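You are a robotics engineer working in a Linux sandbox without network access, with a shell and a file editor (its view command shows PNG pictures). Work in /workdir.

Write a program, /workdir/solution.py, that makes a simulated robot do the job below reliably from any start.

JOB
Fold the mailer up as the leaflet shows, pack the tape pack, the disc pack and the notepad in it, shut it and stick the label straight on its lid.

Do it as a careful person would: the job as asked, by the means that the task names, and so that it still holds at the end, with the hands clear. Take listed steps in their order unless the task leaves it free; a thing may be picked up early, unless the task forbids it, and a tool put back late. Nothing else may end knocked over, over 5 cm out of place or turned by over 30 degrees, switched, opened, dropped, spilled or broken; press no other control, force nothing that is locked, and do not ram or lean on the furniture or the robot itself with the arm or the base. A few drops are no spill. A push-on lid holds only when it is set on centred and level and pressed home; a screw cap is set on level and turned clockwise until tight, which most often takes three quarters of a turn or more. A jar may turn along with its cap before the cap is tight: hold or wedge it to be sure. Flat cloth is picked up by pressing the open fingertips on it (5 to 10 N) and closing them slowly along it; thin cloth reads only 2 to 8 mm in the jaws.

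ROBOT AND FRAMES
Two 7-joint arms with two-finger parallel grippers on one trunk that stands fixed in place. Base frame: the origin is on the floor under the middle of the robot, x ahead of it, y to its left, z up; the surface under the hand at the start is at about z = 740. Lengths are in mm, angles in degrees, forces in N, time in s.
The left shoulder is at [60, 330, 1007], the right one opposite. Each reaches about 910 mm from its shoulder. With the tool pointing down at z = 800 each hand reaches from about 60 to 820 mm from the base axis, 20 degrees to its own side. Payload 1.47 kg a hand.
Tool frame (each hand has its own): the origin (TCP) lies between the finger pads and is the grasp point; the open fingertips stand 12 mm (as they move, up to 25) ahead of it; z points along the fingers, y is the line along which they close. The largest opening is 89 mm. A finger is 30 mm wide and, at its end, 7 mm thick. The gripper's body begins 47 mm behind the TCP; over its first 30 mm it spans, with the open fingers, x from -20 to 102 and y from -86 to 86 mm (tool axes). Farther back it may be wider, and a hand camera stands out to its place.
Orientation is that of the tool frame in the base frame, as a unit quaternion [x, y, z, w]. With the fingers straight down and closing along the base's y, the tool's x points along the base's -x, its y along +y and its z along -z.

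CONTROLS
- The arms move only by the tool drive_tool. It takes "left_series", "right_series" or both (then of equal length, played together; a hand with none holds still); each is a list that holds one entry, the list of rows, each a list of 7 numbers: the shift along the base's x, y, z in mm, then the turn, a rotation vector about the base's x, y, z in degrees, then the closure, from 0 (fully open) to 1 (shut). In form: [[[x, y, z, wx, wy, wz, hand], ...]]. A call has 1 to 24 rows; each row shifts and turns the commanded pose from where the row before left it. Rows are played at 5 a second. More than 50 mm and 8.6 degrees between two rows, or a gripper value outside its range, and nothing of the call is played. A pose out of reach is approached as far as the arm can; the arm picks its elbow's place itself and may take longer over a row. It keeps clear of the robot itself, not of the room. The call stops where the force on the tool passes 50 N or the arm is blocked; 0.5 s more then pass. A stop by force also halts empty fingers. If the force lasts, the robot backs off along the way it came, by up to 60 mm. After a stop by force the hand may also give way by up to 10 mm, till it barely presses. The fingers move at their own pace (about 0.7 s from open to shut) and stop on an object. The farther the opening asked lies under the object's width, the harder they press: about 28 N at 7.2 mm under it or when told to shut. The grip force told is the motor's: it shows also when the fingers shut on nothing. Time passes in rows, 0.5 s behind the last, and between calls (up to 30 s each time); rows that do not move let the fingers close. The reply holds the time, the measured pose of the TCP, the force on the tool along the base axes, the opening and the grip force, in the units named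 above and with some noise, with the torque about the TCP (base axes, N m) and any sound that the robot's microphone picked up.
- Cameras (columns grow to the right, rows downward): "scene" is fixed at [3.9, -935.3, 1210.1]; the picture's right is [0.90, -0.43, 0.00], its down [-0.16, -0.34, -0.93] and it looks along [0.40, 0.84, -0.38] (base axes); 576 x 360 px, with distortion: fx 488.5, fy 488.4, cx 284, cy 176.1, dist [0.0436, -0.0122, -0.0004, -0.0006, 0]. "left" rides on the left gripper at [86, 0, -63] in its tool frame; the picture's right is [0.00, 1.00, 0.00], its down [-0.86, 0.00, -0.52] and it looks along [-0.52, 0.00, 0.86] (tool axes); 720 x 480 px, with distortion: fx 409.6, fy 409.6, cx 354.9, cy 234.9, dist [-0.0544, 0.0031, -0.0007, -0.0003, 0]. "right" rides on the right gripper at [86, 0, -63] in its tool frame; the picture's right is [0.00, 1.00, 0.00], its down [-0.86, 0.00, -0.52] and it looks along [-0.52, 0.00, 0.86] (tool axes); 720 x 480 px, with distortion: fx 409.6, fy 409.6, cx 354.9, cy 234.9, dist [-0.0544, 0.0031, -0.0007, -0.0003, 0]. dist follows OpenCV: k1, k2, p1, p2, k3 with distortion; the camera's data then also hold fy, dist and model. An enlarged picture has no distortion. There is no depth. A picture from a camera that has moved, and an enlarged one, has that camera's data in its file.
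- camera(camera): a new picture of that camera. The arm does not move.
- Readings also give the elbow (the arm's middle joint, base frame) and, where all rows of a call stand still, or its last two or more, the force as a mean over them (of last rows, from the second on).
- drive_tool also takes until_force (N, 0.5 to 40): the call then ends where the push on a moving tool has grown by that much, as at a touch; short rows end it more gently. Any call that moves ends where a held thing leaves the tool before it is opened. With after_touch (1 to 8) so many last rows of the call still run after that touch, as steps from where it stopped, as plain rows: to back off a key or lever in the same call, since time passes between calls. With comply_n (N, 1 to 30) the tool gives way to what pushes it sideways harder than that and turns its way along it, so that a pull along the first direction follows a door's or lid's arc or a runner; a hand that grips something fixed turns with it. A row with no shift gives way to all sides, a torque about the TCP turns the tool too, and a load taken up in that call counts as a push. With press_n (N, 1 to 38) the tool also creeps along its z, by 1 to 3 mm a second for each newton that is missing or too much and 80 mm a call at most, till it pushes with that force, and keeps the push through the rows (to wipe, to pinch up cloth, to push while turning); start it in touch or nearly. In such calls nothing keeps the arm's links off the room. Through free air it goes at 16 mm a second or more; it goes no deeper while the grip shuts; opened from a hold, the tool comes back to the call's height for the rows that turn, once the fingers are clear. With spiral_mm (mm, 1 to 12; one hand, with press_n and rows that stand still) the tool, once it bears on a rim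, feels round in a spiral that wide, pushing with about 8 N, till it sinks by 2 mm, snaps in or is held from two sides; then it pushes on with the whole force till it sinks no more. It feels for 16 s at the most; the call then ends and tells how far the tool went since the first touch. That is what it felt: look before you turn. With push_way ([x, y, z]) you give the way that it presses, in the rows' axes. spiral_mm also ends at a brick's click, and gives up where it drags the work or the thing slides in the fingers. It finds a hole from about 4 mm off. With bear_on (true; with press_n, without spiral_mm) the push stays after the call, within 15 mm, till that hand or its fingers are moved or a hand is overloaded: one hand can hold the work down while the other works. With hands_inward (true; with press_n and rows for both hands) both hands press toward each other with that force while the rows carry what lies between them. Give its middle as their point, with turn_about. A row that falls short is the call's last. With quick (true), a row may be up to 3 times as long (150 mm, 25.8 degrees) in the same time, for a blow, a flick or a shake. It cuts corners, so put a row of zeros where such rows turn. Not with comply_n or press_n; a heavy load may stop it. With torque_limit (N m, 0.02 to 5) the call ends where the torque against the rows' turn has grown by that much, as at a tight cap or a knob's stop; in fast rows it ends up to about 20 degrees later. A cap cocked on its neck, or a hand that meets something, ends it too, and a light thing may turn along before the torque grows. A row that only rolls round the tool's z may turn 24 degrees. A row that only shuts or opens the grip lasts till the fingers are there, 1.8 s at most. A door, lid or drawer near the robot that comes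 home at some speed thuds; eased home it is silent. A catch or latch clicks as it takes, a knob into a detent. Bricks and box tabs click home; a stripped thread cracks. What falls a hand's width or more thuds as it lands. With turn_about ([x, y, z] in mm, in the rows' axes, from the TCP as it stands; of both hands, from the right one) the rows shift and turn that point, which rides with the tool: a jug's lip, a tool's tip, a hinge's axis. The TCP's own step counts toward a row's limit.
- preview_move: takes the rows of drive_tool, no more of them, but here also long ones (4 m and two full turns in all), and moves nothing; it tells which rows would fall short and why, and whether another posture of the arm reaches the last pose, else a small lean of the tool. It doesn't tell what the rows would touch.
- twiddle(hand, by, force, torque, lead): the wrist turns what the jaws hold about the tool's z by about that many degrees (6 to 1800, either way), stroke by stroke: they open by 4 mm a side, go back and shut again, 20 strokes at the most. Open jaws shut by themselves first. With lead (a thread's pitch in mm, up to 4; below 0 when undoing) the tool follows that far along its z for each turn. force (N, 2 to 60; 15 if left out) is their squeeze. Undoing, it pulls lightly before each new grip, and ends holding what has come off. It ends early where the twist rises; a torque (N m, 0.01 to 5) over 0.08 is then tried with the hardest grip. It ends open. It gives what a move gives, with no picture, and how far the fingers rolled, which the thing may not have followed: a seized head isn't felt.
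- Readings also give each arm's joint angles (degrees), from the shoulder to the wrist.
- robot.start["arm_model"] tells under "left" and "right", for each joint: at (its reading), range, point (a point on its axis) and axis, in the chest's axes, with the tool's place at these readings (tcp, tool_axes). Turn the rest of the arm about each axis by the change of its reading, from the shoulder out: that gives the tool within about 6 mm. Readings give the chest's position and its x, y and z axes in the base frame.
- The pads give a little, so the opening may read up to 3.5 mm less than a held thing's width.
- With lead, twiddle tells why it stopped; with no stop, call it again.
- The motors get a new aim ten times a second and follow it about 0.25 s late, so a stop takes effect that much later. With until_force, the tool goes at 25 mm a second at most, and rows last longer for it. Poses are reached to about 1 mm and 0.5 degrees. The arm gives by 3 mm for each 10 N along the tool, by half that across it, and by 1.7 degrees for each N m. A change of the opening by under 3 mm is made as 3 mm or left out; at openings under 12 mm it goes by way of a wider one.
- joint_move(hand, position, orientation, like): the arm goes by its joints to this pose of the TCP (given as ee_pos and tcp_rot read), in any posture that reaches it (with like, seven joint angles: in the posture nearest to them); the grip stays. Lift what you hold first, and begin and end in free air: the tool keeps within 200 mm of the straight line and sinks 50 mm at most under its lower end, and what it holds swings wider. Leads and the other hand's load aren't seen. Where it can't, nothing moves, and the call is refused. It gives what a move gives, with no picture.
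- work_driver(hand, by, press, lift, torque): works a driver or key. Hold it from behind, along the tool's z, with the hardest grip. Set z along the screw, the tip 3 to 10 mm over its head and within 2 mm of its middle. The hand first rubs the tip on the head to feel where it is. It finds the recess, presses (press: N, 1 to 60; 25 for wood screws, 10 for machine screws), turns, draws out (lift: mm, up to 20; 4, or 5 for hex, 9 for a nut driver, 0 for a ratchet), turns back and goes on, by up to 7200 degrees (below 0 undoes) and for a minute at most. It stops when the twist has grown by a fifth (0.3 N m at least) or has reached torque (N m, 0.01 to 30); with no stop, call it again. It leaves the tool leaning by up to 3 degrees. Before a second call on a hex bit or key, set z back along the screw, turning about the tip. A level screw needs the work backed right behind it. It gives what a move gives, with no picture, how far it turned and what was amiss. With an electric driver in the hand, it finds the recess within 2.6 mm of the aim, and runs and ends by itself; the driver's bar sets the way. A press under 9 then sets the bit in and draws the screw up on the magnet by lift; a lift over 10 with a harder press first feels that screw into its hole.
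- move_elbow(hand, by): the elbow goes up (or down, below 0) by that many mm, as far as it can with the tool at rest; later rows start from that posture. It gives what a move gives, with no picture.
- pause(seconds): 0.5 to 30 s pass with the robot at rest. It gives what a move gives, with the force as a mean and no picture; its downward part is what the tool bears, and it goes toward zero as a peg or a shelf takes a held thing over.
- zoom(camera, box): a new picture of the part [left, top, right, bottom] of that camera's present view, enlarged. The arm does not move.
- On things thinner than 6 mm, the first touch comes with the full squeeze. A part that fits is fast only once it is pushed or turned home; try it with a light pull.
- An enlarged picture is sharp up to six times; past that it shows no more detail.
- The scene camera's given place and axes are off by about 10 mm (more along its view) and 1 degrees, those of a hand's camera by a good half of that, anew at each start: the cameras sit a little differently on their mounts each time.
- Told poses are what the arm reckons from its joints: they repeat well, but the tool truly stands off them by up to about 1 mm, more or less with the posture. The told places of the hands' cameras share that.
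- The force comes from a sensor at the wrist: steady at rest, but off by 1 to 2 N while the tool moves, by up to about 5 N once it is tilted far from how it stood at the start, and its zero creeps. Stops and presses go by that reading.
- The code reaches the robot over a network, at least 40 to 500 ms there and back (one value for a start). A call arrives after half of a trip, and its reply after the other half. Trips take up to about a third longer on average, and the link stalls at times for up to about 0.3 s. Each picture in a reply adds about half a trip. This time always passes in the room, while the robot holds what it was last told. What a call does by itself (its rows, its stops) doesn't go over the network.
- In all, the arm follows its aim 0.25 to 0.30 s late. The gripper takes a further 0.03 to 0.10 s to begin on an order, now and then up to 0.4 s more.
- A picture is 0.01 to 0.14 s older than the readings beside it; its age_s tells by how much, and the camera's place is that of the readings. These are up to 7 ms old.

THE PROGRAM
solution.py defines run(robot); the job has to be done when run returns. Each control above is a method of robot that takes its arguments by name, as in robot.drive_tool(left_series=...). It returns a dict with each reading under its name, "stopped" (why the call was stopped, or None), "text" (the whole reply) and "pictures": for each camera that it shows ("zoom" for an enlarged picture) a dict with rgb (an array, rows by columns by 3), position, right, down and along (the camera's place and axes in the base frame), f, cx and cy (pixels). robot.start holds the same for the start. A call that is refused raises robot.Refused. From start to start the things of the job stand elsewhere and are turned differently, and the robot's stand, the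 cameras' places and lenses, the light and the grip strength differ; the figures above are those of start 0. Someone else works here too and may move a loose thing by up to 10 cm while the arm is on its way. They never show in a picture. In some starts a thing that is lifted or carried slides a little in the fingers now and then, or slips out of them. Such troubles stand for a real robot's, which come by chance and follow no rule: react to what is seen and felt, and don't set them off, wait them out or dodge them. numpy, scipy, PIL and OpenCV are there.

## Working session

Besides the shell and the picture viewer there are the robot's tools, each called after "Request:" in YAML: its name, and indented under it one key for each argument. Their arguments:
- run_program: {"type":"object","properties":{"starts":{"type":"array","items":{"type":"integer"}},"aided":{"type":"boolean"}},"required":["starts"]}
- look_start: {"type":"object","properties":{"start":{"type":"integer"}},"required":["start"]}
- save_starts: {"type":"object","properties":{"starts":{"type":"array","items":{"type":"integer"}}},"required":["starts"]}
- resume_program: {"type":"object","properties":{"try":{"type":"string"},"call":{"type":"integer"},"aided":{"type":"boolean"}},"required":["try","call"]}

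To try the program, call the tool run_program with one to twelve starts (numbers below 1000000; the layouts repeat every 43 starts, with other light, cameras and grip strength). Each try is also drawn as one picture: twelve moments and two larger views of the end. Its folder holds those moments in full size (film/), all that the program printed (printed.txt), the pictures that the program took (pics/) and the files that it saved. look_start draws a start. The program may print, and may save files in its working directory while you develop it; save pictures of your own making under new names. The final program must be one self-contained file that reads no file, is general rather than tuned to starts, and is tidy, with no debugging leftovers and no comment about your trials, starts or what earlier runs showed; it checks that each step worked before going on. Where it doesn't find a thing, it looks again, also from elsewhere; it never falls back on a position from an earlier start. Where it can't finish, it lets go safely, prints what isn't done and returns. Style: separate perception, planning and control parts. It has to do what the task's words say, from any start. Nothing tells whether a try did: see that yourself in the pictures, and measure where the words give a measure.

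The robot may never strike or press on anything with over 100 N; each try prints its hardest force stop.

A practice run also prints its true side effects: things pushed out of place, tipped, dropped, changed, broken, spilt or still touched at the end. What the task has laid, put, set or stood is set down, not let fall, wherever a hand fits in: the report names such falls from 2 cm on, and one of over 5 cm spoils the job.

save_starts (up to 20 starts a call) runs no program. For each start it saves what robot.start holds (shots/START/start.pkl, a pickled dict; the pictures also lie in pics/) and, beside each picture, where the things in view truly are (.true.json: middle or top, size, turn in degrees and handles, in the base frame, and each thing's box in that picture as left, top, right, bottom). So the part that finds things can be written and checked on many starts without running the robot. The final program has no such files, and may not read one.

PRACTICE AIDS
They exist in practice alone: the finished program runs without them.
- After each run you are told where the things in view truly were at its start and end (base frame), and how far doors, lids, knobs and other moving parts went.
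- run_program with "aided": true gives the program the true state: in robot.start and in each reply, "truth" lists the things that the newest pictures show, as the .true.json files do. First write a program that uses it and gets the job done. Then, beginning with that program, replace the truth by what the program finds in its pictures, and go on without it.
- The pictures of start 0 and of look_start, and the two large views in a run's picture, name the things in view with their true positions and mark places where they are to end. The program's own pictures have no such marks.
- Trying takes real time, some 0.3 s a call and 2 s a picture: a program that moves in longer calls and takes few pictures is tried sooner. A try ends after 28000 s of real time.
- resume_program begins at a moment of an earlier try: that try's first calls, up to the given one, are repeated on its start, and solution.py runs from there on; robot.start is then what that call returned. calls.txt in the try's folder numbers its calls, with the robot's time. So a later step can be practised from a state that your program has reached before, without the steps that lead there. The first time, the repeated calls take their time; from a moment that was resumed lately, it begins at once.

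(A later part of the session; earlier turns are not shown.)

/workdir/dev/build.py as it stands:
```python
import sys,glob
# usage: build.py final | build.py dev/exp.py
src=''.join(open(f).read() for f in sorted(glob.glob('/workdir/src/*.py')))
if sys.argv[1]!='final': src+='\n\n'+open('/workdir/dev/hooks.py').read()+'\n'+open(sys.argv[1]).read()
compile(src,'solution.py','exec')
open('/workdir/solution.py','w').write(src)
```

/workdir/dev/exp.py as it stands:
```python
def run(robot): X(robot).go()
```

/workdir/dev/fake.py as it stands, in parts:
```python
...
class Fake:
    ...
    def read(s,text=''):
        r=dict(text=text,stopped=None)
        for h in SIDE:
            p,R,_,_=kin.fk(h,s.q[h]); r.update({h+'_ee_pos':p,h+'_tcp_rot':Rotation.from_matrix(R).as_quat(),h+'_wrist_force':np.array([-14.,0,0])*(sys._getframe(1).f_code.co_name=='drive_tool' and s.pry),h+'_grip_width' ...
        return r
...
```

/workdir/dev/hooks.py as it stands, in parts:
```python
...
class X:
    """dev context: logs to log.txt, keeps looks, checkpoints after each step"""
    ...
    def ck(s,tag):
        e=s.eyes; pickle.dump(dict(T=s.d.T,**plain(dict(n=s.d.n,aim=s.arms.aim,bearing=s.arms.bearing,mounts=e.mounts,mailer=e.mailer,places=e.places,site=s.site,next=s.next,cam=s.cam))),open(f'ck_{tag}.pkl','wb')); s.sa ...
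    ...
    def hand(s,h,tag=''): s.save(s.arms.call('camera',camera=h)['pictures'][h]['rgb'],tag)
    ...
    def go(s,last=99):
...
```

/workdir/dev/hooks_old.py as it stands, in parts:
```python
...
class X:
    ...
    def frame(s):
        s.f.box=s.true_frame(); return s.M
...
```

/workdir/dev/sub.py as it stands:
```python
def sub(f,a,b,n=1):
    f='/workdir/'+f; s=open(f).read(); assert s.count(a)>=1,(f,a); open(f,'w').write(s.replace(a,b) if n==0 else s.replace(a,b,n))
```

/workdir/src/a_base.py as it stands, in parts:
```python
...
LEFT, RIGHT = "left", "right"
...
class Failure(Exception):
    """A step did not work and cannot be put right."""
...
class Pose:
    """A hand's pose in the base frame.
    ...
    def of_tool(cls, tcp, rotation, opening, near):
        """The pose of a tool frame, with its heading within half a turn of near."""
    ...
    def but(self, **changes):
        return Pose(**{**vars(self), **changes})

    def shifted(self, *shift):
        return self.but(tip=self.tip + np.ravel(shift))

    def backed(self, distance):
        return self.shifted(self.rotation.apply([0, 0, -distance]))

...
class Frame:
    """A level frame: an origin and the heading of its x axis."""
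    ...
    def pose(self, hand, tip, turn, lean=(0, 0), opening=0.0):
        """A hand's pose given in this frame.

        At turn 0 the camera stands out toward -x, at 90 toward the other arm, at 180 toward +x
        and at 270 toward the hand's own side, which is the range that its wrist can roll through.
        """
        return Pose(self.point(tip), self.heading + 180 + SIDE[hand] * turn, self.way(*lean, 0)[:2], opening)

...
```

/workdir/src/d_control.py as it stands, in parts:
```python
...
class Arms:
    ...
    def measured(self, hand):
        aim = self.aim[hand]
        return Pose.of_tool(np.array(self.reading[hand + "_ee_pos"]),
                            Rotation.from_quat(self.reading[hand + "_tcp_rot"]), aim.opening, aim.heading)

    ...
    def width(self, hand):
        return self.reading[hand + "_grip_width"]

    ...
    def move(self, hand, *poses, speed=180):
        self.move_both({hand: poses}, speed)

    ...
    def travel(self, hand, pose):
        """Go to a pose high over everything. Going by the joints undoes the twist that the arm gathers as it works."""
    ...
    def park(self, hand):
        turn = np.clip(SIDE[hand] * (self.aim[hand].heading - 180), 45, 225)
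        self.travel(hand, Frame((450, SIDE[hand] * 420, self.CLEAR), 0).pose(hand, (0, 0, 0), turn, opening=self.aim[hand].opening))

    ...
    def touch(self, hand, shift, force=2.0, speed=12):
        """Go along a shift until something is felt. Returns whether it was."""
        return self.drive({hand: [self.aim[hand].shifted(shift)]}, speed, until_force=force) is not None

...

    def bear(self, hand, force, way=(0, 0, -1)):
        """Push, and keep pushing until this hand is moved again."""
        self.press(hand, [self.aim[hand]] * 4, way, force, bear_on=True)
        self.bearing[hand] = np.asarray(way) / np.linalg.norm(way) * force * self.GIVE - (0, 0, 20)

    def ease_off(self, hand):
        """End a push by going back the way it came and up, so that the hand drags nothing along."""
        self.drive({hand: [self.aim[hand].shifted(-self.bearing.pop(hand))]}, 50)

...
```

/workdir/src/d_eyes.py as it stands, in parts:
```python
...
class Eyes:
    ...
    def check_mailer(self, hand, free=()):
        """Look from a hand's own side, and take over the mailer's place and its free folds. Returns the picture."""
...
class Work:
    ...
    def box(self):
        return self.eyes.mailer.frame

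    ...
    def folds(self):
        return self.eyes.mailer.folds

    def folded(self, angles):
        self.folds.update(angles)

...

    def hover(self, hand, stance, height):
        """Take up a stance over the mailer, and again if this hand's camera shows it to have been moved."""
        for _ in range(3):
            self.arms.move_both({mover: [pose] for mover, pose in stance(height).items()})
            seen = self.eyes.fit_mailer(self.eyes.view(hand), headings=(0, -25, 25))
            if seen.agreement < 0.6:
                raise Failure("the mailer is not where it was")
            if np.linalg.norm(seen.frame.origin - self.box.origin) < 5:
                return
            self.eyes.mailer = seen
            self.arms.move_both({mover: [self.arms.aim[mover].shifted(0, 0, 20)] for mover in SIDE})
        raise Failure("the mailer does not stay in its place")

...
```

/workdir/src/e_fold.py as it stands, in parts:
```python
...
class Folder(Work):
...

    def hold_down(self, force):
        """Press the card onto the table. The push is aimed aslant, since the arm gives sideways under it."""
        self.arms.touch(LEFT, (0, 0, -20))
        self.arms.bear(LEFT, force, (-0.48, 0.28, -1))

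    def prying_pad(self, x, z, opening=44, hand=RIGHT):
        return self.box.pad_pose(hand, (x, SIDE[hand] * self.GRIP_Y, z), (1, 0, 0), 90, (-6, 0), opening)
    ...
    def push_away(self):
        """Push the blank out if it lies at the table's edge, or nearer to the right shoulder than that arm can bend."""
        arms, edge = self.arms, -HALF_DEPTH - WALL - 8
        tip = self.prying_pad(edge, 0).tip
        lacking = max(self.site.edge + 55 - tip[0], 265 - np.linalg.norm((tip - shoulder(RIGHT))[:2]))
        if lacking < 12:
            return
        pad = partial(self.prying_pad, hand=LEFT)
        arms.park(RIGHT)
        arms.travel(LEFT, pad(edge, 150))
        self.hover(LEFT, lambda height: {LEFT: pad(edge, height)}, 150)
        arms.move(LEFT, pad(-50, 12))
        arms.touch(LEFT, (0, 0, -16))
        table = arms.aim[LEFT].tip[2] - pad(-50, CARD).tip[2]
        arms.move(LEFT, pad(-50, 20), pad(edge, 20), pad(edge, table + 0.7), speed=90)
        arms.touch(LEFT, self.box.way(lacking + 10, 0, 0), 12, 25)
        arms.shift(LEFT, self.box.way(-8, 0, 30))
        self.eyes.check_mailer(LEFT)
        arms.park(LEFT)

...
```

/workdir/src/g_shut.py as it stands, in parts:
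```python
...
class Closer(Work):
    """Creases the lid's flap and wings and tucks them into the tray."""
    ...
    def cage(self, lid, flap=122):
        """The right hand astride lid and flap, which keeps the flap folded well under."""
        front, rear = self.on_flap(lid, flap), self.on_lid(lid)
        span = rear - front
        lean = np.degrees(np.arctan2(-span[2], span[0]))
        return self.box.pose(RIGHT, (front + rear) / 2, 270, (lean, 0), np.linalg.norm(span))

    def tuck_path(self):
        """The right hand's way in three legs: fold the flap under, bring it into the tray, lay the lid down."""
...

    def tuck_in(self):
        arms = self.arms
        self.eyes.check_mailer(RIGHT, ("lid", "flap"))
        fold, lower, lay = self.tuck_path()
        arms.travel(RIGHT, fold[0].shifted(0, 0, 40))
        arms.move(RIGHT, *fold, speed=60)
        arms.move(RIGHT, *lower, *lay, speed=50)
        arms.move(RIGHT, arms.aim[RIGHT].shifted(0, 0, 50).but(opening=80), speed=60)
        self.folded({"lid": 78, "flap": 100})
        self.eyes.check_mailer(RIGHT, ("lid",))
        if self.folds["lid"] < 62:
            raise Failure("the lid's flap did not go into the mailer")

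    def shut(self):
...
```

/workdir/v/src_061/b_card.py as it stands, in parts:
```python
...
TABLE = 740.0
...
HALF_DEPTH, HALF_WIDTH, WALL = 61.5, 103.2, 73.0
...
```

View /workdir/v/m.png

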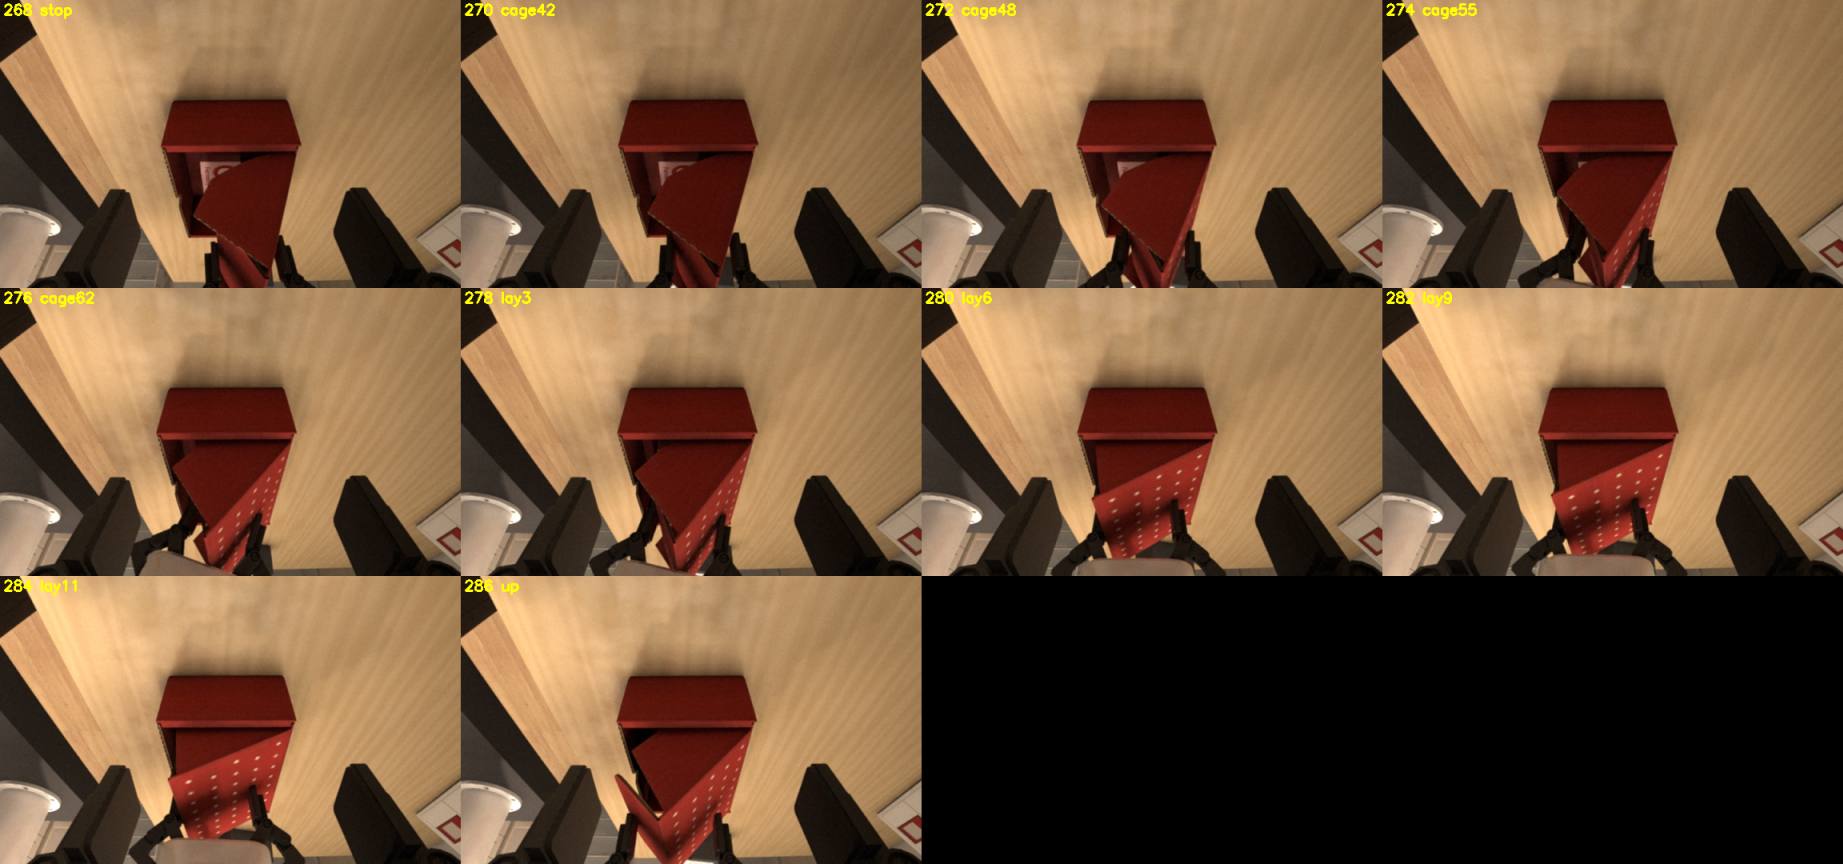

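```bash
cd /workdir
cat > dev/exp_a.py <<'E'
def run(robot):
    x=X(robot,resume=('071_start101','7')); a=x.arms; e=x.eyes; C=Closer(a,e,x.site)
    e.mailer.folds.update({'lid':0,'flap':50,'left wing':93,'right wing':93})
    w=a.width(RIGHT); R=Pose.of_tool(np.array(a.reading['right_ee_pos']),Rotation.from_quat(a.reading['right_tcp_rot']),w,-90); a.aim[RIGHT]=R
    a.aim[LEFT]=a.aim[LEFT].but(opening=a.width(LEFT)); a.aim[LEFT]=a.measured(LEFT)
    c=C.cage(35); e.mailer.frame=Frame(e.mailer.frame.origin+(R.tip-c.tip)*(1,1,0),e.mailer.frame.heading+R.heading-c.heading)
    real=C.tuck_in
    def first():
        C.tuck_in=real; C.tuck_in2=real
        fold,lower,lay=C.tuck_path(); a.move(RIGHT,*lower[6:],*lay,speed=50); a.move(RIGHT,a.aim[RIGHT].shifted(0,0,50).but(opening=80),speed=60)
        C.folded({"lid":78,"flap":100}); e.check_mailer(RIGHT,("lid",))
        if C.folds['lid']<62: raise Failure('first')
    todo=[first]
    C.tuck_in=lambda:(todo.pop() if todo else real)(); C.crease_flap_and_wings=lambda:None
    C.shut(); x.next=8; x.ck('8'); x.go()
E
python3 dev/build.py dev/exp_a.py
```

```text
(no output)
```

Request:
resume_program:
  try: "070_start101"
  call: 330
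  aided: true

```text
start 101: the program crashed; ended at 825 s after 43 calls; force stops 0; side effects: none; picture: runs/081_start101/film.png
truly, at the start (base frame, mm): mailer middle [517.0, -209.0, 741.0], turned -68.0 degrees; tape pack middle [390.0, 183.0, 756.0], turned -84.0 degrees; mailer inside top [520.0, -208.0, 743.0], turned -68.0 degrees; disc pack middle [490.0, 188.0, 756.0], turned -91.0 degrees; notepad middle [590.0, 193.0, 756.0], turned -82.0 degrees; label middle [453.0, -561.0, 815.0], turned -113.0 degrees; mailer front wall middle [426.0, -245.0, 741.0], turned to 0.0 degrees (shut 90.0, open 0.0); mailer right front ear middle [473.0, -364.0, 741.0], turned to -0.0 degrees (shut 90.0, open 0.0); mailer right outer wall middle [568.0, -340.0, 741.0], turned to 0.0 degrees (shut 90.0, open 0.0); mailer left front ear middle [380.0, -126.0, 741.0], turned to -0.0 degrees (shut 90.0, open 0.0); mailer back wall middle [608.0, -173.0, 741.0], turned to -0.0 degrees (shut 90.0, open 0.0); mailer right wall top middle [583.0, -377.0, 741.0], turned to 0.0 degrees (shut 90.0, open 0.0); mailer left outer wall middle [465.0, -79.0, 741.0], turned to 0.0 degrees (shut 90.0, open 0.0); mailer right back ear middle [653.0, -293.0, 741.0], turned to 0.0 degrees (shut 90.0, open 0.0); mailer left inner wall middle [436.0, -5.0, 741.0], turned to 0.0 degrees (shut 90.0, open 0.0); mailer right inner wall middle [597.0, -413.0, 741.0], turned to 0.0 degrees (shut 90.0, open 0.0)
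truly, at the end (base frame, mm): mailer middle [487.0, -132.0, 741.0], turned -89.0 degrees; tape pack middle [477.0, -133.0, 784.0], turned -89.0 degrees; disc pack middle [495.0, -134.0, 768.0], turned -180.0 degrees; label middle [453.0, -561.0, 815.0], turned -113.0 degrees; mailer tuck flap middle [425.0, -133.0, 878.0], turned to 62.2 degrees (shut 90.0, open 0.0); mailer right lid wing middle [485.0, -223.0, 832.0], turned to 92.6 degrees (shut 90.0, open 0.0); mailer lid middle [501.0, -132.0, 853.0], turned to 49.5 degrees (shut 90.0, open 0.0); mailer right wall top middle [489.0, -232.0, 815.0], turned to 90.1 degrees (shut 90.0, open 0.0); mailer right inner wall middle [489.0, -228.0, 779.0], turned to 89.3 degrees (shut 90.0, open 0.0); mailer right outer wall middle [489.0, -235.0, 778.0], turned to 89.6 degrees (shut 90.0, open 0.0); mailer left lid wing middle [483.0, -41.0, 832.0], turned to 92.3 degrees (shut 90.0, open 0.0); mailer front wall middle [426.0, -133.0, 778.0], turned to 90.7 degrees (shut 90.0, open 0.0); mailer back wall middle [548.0, -131.0, 778.0], turned to 91.0 degrees (shut 90.0, open 0.0); mailer left wall top middle [486.0, -32.0, 815.0], turned to 89.4 degrees (shut 90.0, open 0.0); cream t-shirt middle [656.0, 448.0, 775.0], its own corners (two of the hem, then the upper outer ends) [[624.0, 437.0, 753.0], [650.0, 430.0, 746.0], [714.0, 362.0, 746.0], [629.0, 548.0, 747.0]], the middle of its top edge [700.0, 465.0, 747.0], 21% lying open; plywood tub middle [655.0, 450.0, 780.0], turned -90.0 degrees
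truly, parts that move: mailer front wall turns from 90 (shut) to 0 (open) degrees: 0 at the start, 0 to 90.7 on the way, 90.7 at the end; mailer right front ear turns from 90 (shut) to 0 (open) degrees: -0 at the start, -0 to -0 on the way, -0 at the end; mailer right outer wall turns from 90 (shut) to 0 (open) degrees: 0 at the start, 0 to 89.6 on the way, 89.6 at the end; mailer left front ear turns from 90 (shut) to 0 (open) degrees: -0 at the start, -0 to -0 on the way, -0 at the end; mailer back wall turns from 90 (shut) to 0 (open) degrees: -0 at the start, -0 to 91.1 on the way, 91 at the end; mailer right wall top turns from 90 (shut) to 0 (open) degrees: 0 at the start, 0 to 90.2 on the way, 90.1 at the end; mailer left outer wall turns from 90 (shut) to 0 (open) degrees: 0 at the start, 0 to 89.6 on the way, 89.6 at the end; mailer right back ear turns from 90 (shut) to 0 (open) degrees: 0 at the start, 0 to 0 on the way, 0 at the end
Traceback (most recent call last):
  File "solution.py", line 1911, in run
    C.shut(); x.next=8; x.ck('8'); x.go()
    ~~~~~~^^
  File "solution.py", line 1614, in shut
    self.insist(step, ("lid", "flap"))
    ~~~~~~~~~~~^^^^^^^^^^^^^^^^^^^^^^^
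  File "solution.py", line 1053, in insist
    return step()
  File "solution.py", line 1910, in <lambda>
    C.tuck_in=lambda:(todo.pop() if todo else real)(); C.crease_flap_and_wings=lambda:None
                     ~~~~~~~~~~~~~~~~~~~~~~~~~~~~~~^^
  File "solution.py", line 1609, in tuck_in
    raise Failure("the lid's flap did not go into the mailer")
<run_path>.Failure: the lid's flap did not go into the mailer
```

```bash
cd /workdir; sed -E 's/ E\([^)]*\)J\([^)]*\)//g' runs/081_start101/log.txt | grep -v -E "press_on L|insist" | cut -c1-130 | head -70
```

```text
266 first R(-23,3,89)F(-1,0,22)w73.3g16 B=91 F=90 lBE=90 lFE=90 lIW=89 lLW=92 lOW=90 lWT=89 Lid=60 rBE=90 rFE=90 rIW=89 rLW=93 rOW
267 first R(-30,0,126)F(-1,0,2)w80.3g0 Lid=40 T=97 M(-16,-3,1) -0 t0
268 first R(-30,0,310)F(1,0,1)w80.1g0 Lid=31 T=73 
269 first* R(10,-113,321)F(1,0,1)w80.1g0  
270 first R(11,-115,324)F(1,0,1)w88.9g0  
271 SEE first ag 0.70 err [ 1.8 -2.5] -0.8 moved -18,-1 lid 33/31
271 RETRY left first
272 letgo L(4,551,310)F(0,-1,1)w54.1g0  M(2,-2,1) -1 t0
273 letgo* L(4,550,310)F(0,-1,1)w54.1g0  
273 RETRY right first
274 letgo R(28,-114,324)F(0,0,1)w88.9g0  
275 letgo* R(-7,-289,310)F(1,0,1)w88.9g0  
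280 tuck_in* R(10,-114,324)F(0,0,1)w88.9g0  
281 SEE tuck_in ag 0.94 err [ 1.7 -2.4] -0.6 moved -1,4 lid 34/31 flap 73/73
282 tuck_in* R(-16,0,318)F(1,0,1)w88.9g0  M(2,-2,1) -1 t0
283 tuck_in R(-14,0,242)F(1,1,2)w61.9g0  
284 tuck_in R(-7,0,135)F(-1,0,2)w62.4g1 Lid=38 T=101 M(10,-2,1) 0 t0
285 tuck_in R(-27,0,79)F(1,-1,7)w68.4g2 Lid=85 T=65 M(14,-2,1) 0 t0
286 tuck_in R(-30,1,126)F(0,0,1)w80.3g0 Lid=50 M(13,-2,1) 0 t0
287 tuck_in R(-30,0,309)F(0,0,1)w80.3g0 Lid=46 
288 tuck_in* R(10,-115,321)F(0,0,1)w80.3g0  
289 tuck_in R(10,-113,325)F(0,0,1)w88.4g0  
290 SEE tuck_in ag 0.72 err [ 2. -2.] -0.1 moved 11,0 lid 48/46
290 RETRY left the lid's flap did not go into the mailer
291 letgo L(-4,550,310)F(0,-1,2)w88.9g0  M(2,-2,1) -0 t0
292 letgo* L(-4,550,310)F(0,-1,1)w88.9g0  
292 RETRY right the lid's flap did not go into the mailer
293 letgo R(-2,-113,325)F(0,0,2)w88.4g0  
294 letgo* R(-20,-290,310)F(1,0,1)w88.4g0  
298 tuck_in* R(10,-113,324)F(1,0,1)w88.4g0  
299 SEE tuck_in ag 0.97 err [ 1.7 -1.5] -0.0 moved -1,3 lid 49/46 flap 63/64
300 tuck_in* R(-42,0,318)F(1,1,1)w88.4g0  M(2,-2,1) -0 t0
301 tuck_in R(-38,0,224)F(1,1,2)w61.9g0  
302 tuck_in R(-18,0,121)F(0,0,2)w62.4g0 Lid=55 T=85 M(19,-2,1) -0 t0
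303 tuck_in R(-28,0,80)F(1,-1,7)w67.1g2 Lid=85 T=62 M(24,-2,1) -0 t0
304 tuck_in R(-29,0,126)F(1,0,1)w80.3g0 Lid=54 M(23,-2,1) -0 t0
305 tuck_in R(-30,0,310)F(1,0,1)w80.3g0 Lid=50 
306 tuck_in* R(10,-114,321)F(1,0,1)w80.3g0  
307 tuck_in R(10,-114,324)F(0,0,1)w88.4g0  
308 SEE tuck_in ag 0.72 err [ 1.4 -2.3] -0.0 moved 21,0 lid 51/50
```

```bash
cd /workdir
python3 - <<'E'
exec(open('dev/sub.py').read())
sub('src/g_shut.py','''    def tuck_in(self):
        arms = self.arms
        self.eyes.check_mailer(RIGHT, ("lid", "flap"))
''','''    def hold_tray(self):
        """Bear on the left wall's outer edge, since the tray is too light to stay put while lid and flap are bent."""
        arms, above = self.arms, self.box.pose(LEFT, (-15, 112, 84), 270, (0, 25))
        arms.travel(LEFT, above.backed(70))
        arms.move(LEFT, above, speed=80)
        if not arms.touch(LEFT, (0, 0, -20)):
            raise Failure("the left hand missed the side wall")
        arms.bear(LEFT, 20)

    def tuck_in(self):
        arms = self.arms
        self.eyes.check_mailer(RIGHT, ("lid", "flap"))
        arms.park(RIGHT)
        self.hold_tray()
''')
sub('src/g_shut.py','''speed=60)
        self.folded({"lid": 78, "flap": 100})
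''','''speed=60)
        arms.ease_off(LEFT)
        arms.move(LEFT, arms.aim[LEFT].backed(90))
        arms.park(LEFT)
        self.folded({"lid": 78, "flap": 100})
''')
sub('src/g_shut.py','''        arms.park(RIGHT)
        self.hold_tray()
''','''        self.hold_tray()
''')
E
python3 dev/build.py dev/exp_a.py; OMP_NUM_THREADS=1 OPENBLAS_NUM_THREADS=1 timeout 500 python3 dev/fake.py 2>&1 | cut -c1-220 | grep -E "tuck|hold_tray|Error|Trace|loosen" | head -20
```

```text
(no output)
```

Request:
resume_program:
  try: "070_start101"
  call: 330
  aided: true

```text
start 101: the program ran to its end; ended at 938 s after 104 calls; force stops 0; side effects: none; picture: runs/082_start101/film.png
truly, at the start (base frame, mm): mailer middle [517.0, -209.0, 741.0], turned -68.0 degrees; tape pack middle [390.0, 183.0, 756.0], turned -84.0 degrees; mailer inside top [520.0, -208.0, 743.0], turned -68.0 degrees; disc pack middle [490.0, 188.0, 756.0], turned -91.0 degrees; notepad middle [590.0, 193.0, 756.0], turned -82.0 degrees; label middle [453.0, -561.0, 815.0], turned -113.0 degrees; mailer front wall middle [426.0, -245.0, 741.0], turned to 0.0 degrees (shut 90.0, open 0.0); mailer right front ear middle [473.0, -364.0, 741.0], turned to -0.0 degrees (shut 90.0, open 0.0); mailer right outer wall middle [568.0, -340.0, 741.0], turned to 0.0 degrees (shut 90.0, open 0.0); mailer left front ear middle [380.0, -126.0, 741.0], turned to -0.0 degrees (shut 90.0, open 0.0); mailer back wall middle [608.0, -173.0, 741.0], turned to -0.0 degrees (shut 90.0, open 0.0); mailer right wall top middle [583.0, -377.0, 741.0], turned to 0.0 degrees (shut 90.0, open 0.0); mailer left outer wall middle [465.0, -79.0, 741.0], turned to 0.0 degrees (shut 90.0, open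 0.0); mailer right back ear middle [653.0, -293.0, 741.0], turned to 0.0 degrees (shut 90.0, open 0.0); mailer left inner wall middle [436.0, -5.0, 741.0], turned to 0.0 degrees (shut 90.0, open 0.0); mailer right inner wall middle [597.0, -413.0, 741.0], turned to 0.0 degrees (shut 90.0, open 0.0)
truly, at the end (base frame, mm): label middle [460.0, -151.0, 814.0], turned -90.0 degrees; cream t-shirt middle [656.0, 448.0, 775.0], its own corners (two of the hem, then the upper outer ends) [[624.0, 437.0, 753.0], [650.0, 430.0, 746.0], [714.0, 362.0, 746.0], [629.0, 548.0, 747.0]], the middle of its top edge [700.0, 465.0, 747.0], 21% lying open; plywood tub middle [655.0, 450.0, 780.0], turned -90.0 degrees; goods board middle [490.0, 188.0, 744.0], turned -87.0 degrees; mailer right wall top middle [461.0, -235.0, 815.0], turned to 90.1 degrees (shut 90.0, open 0.0); label feeder middle [487.0, -575.0, 777.0], turned -113.0 degrees
truly, parts that move: mailer front wall turns from 90 (shut) to 0 (open) degrees: 0 at the start, 0 to 89.5 on the way, 89.4 at the end; mailer right front ear turns from 90 (shut) to 0 (open) degrees: -0 at the start, -0 to -0 on the way, -0 at the end; mailer right outer wall turns from 90 (shut) to 0 (open) degrees: 0 at the start, 0 to 89.6 on the way, 89.6 at the end; mailer left front ear turns from 90 (shut) to 0 (open) degrees: -0 at the start, -0 to -0 on the way, -0 at the end; mailer back wall turns from 90 (shut) to 0 (open) degrees: -0 at the start, -0 to 91.1 on the way, 90.7 at the end; mailer right wall top turns from 90 (shut) to 0 (open) degrees: 0 at the start, 0 to 90.2 on the way, 90.1 at the end; mailer left outer wall turns from 90 (shut) to 0 (open) degrees: 0 at the start, 0 to 90.3 on the way, 89.6 at the end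; mailer right back ear turns from 90 (shut) to 0 (open) degrees: 0 at the start, 0 to 0 on the way, 0 at the end
DONE 10
```

```bash
cd /workdir; sed -E 's/ E\([^)]*\)J\([^)]*\)//g' runs/082_start101/log.txt | grep -v -E "press_on L|insist|letgo|first" | cut -c1-130 | head -62
```

```text
280 tuck_in* R(10,-114,325)F(0,0,1)w88.9g0  
281 SEE tuck_in ag 0.95 err [ 1.6 -2.3] -0.3 moved -1,3 lid 35/32 flap 73/73
282 hold_tray* L(-15,146,321)F(0,-1,2)w88.9g0  M(2,-2,1) -0 t0
283 hold_tray L(-15,141,146)F(-1,-2,1)w0.0g22  
284 hold_tray L(-15,111,84)F(-1,-1,2)w0.0g22  
285 hold_tray L(-14,113,70)F(0,0,2)w0.0g22  
286 hold_tray L(-14,111,70)F(-7,3,20)w0.0g22  
287 tuck_in* R(-19,0,319)F(1,1,1)w88.9g0  
288 tuck_in R(-16,0,241)F(0,0,2)w61.9g0  
289 tuck_in R(-9,0,133)F(0,1,3)w62.4g1 Lid=37 T=109 
290 tuck_in R(-28,0,78)F(1,0,5)w68.4g2 Lid=86 T=93 M(3,-2,1) -0 t0
291 tuck_in R(-29,0,126)F(0,0,1)w80.3g0  
292 tuck_in L(-15,112,91)F(-1,-1,1)w0.0g23  
293 tuck_in L(-15,152,182)F(-1,-1,2)w0.0g23  
294 tuck_in L(-14,151,310)F(-1,-1,1)w0.0g23  
295 tuck_in* L(-3,551,310)F(0,-1,1)w0.0g23  
296 tuck_in R(-30,-1,309)F(0,0,1)w80.3g0  
297 tuck_in* R(10,-113,321)F(1,0,2)w80.3g0  
298 tuck_in R(10,-115,324)F(1,0,1)w88.9g0  
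299 SEE tuck_in ag 0.91 err [ 1.6 -1.5] -0.3 moved 1,-1 lid 82/86
300 shut R(-40,1,131)F(0,0,1)w71.2g0  M(2,-1,1) -0 t0
301 shut R(-39,-1,80)F(1,1,3)w71.2g0  
302 shut R(-38,0,71)F(0,0,11)w71.2g3 Lid=91 T=88 M(3,0,1) -0 t0
   >> 303 stopped in row 3 (right hand): the held thing left the tool; the commanded pose is now the measured one
303 shut R(-40,-1,87)F(0,0,1)w69.9g0  
304 shut R(-38,0,111)F(1,0,1)w69.9g0  
305 shut R(-37,0,309)F(1,0,1)w69.9g0  
306 shut* R(11,-114,318)F(1,0,1)w69.9g0  
307 shut R(9,-113,325)F(1,0,1)w88.9g0  
308 SEE shut ag 0.99 err [ 0.8 -1.6] -0.1 moved 2,1 lid 84/91
CK 8 308 t 824.8 box 458,-130 0
== lay
309 find* R(-10,-454,310)F(1,0,1)w88.9g0  M(1,-2,1) -0 t0
310 find R(-9,-453,220)F(1,0,1)w88.9g0  
311 SPOT find label (array([-0.4,  0.6]), '0.0')
312 approach R(-9,-453,429)F(1,0,1)w17.7g0  
313 approach* R(-76,-464,248)F(1,2,2)w17.7g0  
314 approach R(-57,-473,147)F(1,2,2)w17.7g0  
315 GLIMPSE (array([-3.,  0.]), '0.0')
316 approach R(-76,-466,78)F(1,1,3)w17.7g0  
317 peel R(-61,-445,77)F(1,1,3)w17.7g0  
318 peel R(-62,-446,77)F(-1,1,3)w0.5g24  
319 loosen R(-61,-445,80)F(-2,2,8)w0.8g24  
320 loosen R(-61,-446,77)F(-2,1,3)w0.5g24  
321 loosen R(-61,-446,80)F(-2,1,2)w0.5g24  
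322 peel R(-35,-445,129)F(1,2,2)w0.5g24  
323 peel R(-24,-445,146)F(1,1,2)w0.5g24  
324 peel R(-24,-445,176)F(1,1,2)w0.5g24  
325 fetch R(-41,-47,186)F(1,1,2)w0.5g24  
326 fetch* L(4,50,299)F(-1,-1,1)w0.0g22  
327 fetch L(4,56,301)F(-1,-1,2)w88.9g0  
328 GLIMPSE droop (array([ 0.2, -0.7]), '1.4')
329 lay R(-12,-29,167)F(1,1,3)w0.5g23  
330 lay R(-45,-52,89)F(1,1,2)w0.5g23  
331 lay L(8,-8,87)F(-1,-1,2)w0.0g22  
332 lay L(8,-8,76)F(0,-1,2)w0.0g23  
333 lay L(9,-9,76)F(-6,4,16)w0.0g22  M(1,-3,1) -0 t0
334 lay R(-45,-52,97)F(1,1,3)w14.0g0  
335 lay R(-76,-81,97)F(1,1,3)w14.0g0  
336 lay L(8,-7,96)F(0,-1,1)w0.0g23  
337 lay R(-79,-231,196)F(1,1,2)w14.0g0  
338 withdraw R(-79,-231,240)F(1,1,2)w14.0g0  
```

```bash
cd /workdir
python3 - <<'E'
exec(open('dev/sub.py').read())
H='''    def hold_down(self, force):
        """Press the card onto the table. The push is aimed aslant, since the arm gives sideways under it."""
        self.arms.touch(LEFT, (0, 0, -20))
        self.arms.bear(LEFT, force, (-0.48, 0.28, -1))

'''
sub('src/e_fold.py',H,'')
sub('src/d_eyes.py','''    def hover(self, hand, stance, height):''',H.replace('Press the card onto the table.','Bear on what lies under the left hand.')+'''    def hover(self, hand, stance, height):''')
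sub('src/g_shut.py','''(-15, 112, 84), 270, (0, 25))''','''(-15, 110, 85), 270, (0, 25))''')
sub('src/g_shut.py','''        if not arms.touch(LEFT, (0, 0, -20)):
            raise Failure("the left hand missed the side wall")
        arms.bear(LEFT, 20)
''','''        self.hold_down(22)
        if arms.aim[LEFT].tip[2] < TABLE + WALL - 10:
            raise Failure("the left hand slipped off the side wall")
''')
sub('src/h_label.py','''        arms.touch(LEFT, (0, 0, -20))
        arms.bear(LEFT, 16)
''','''        self.hold_down(18)
''')
sub('src/d_control.py','''def bear(self, hand, force, way=(0, 0, -1)):''','''def bear(self, hand, force, way):''')
E
grep -n "\.bear(" src/*.py; python3 dev/build.py dev/exp.py
```

```text
src/d_eyes.py:140:        self.arms.bear(LEFT, force, (-0.48, 0.28, -1))
```

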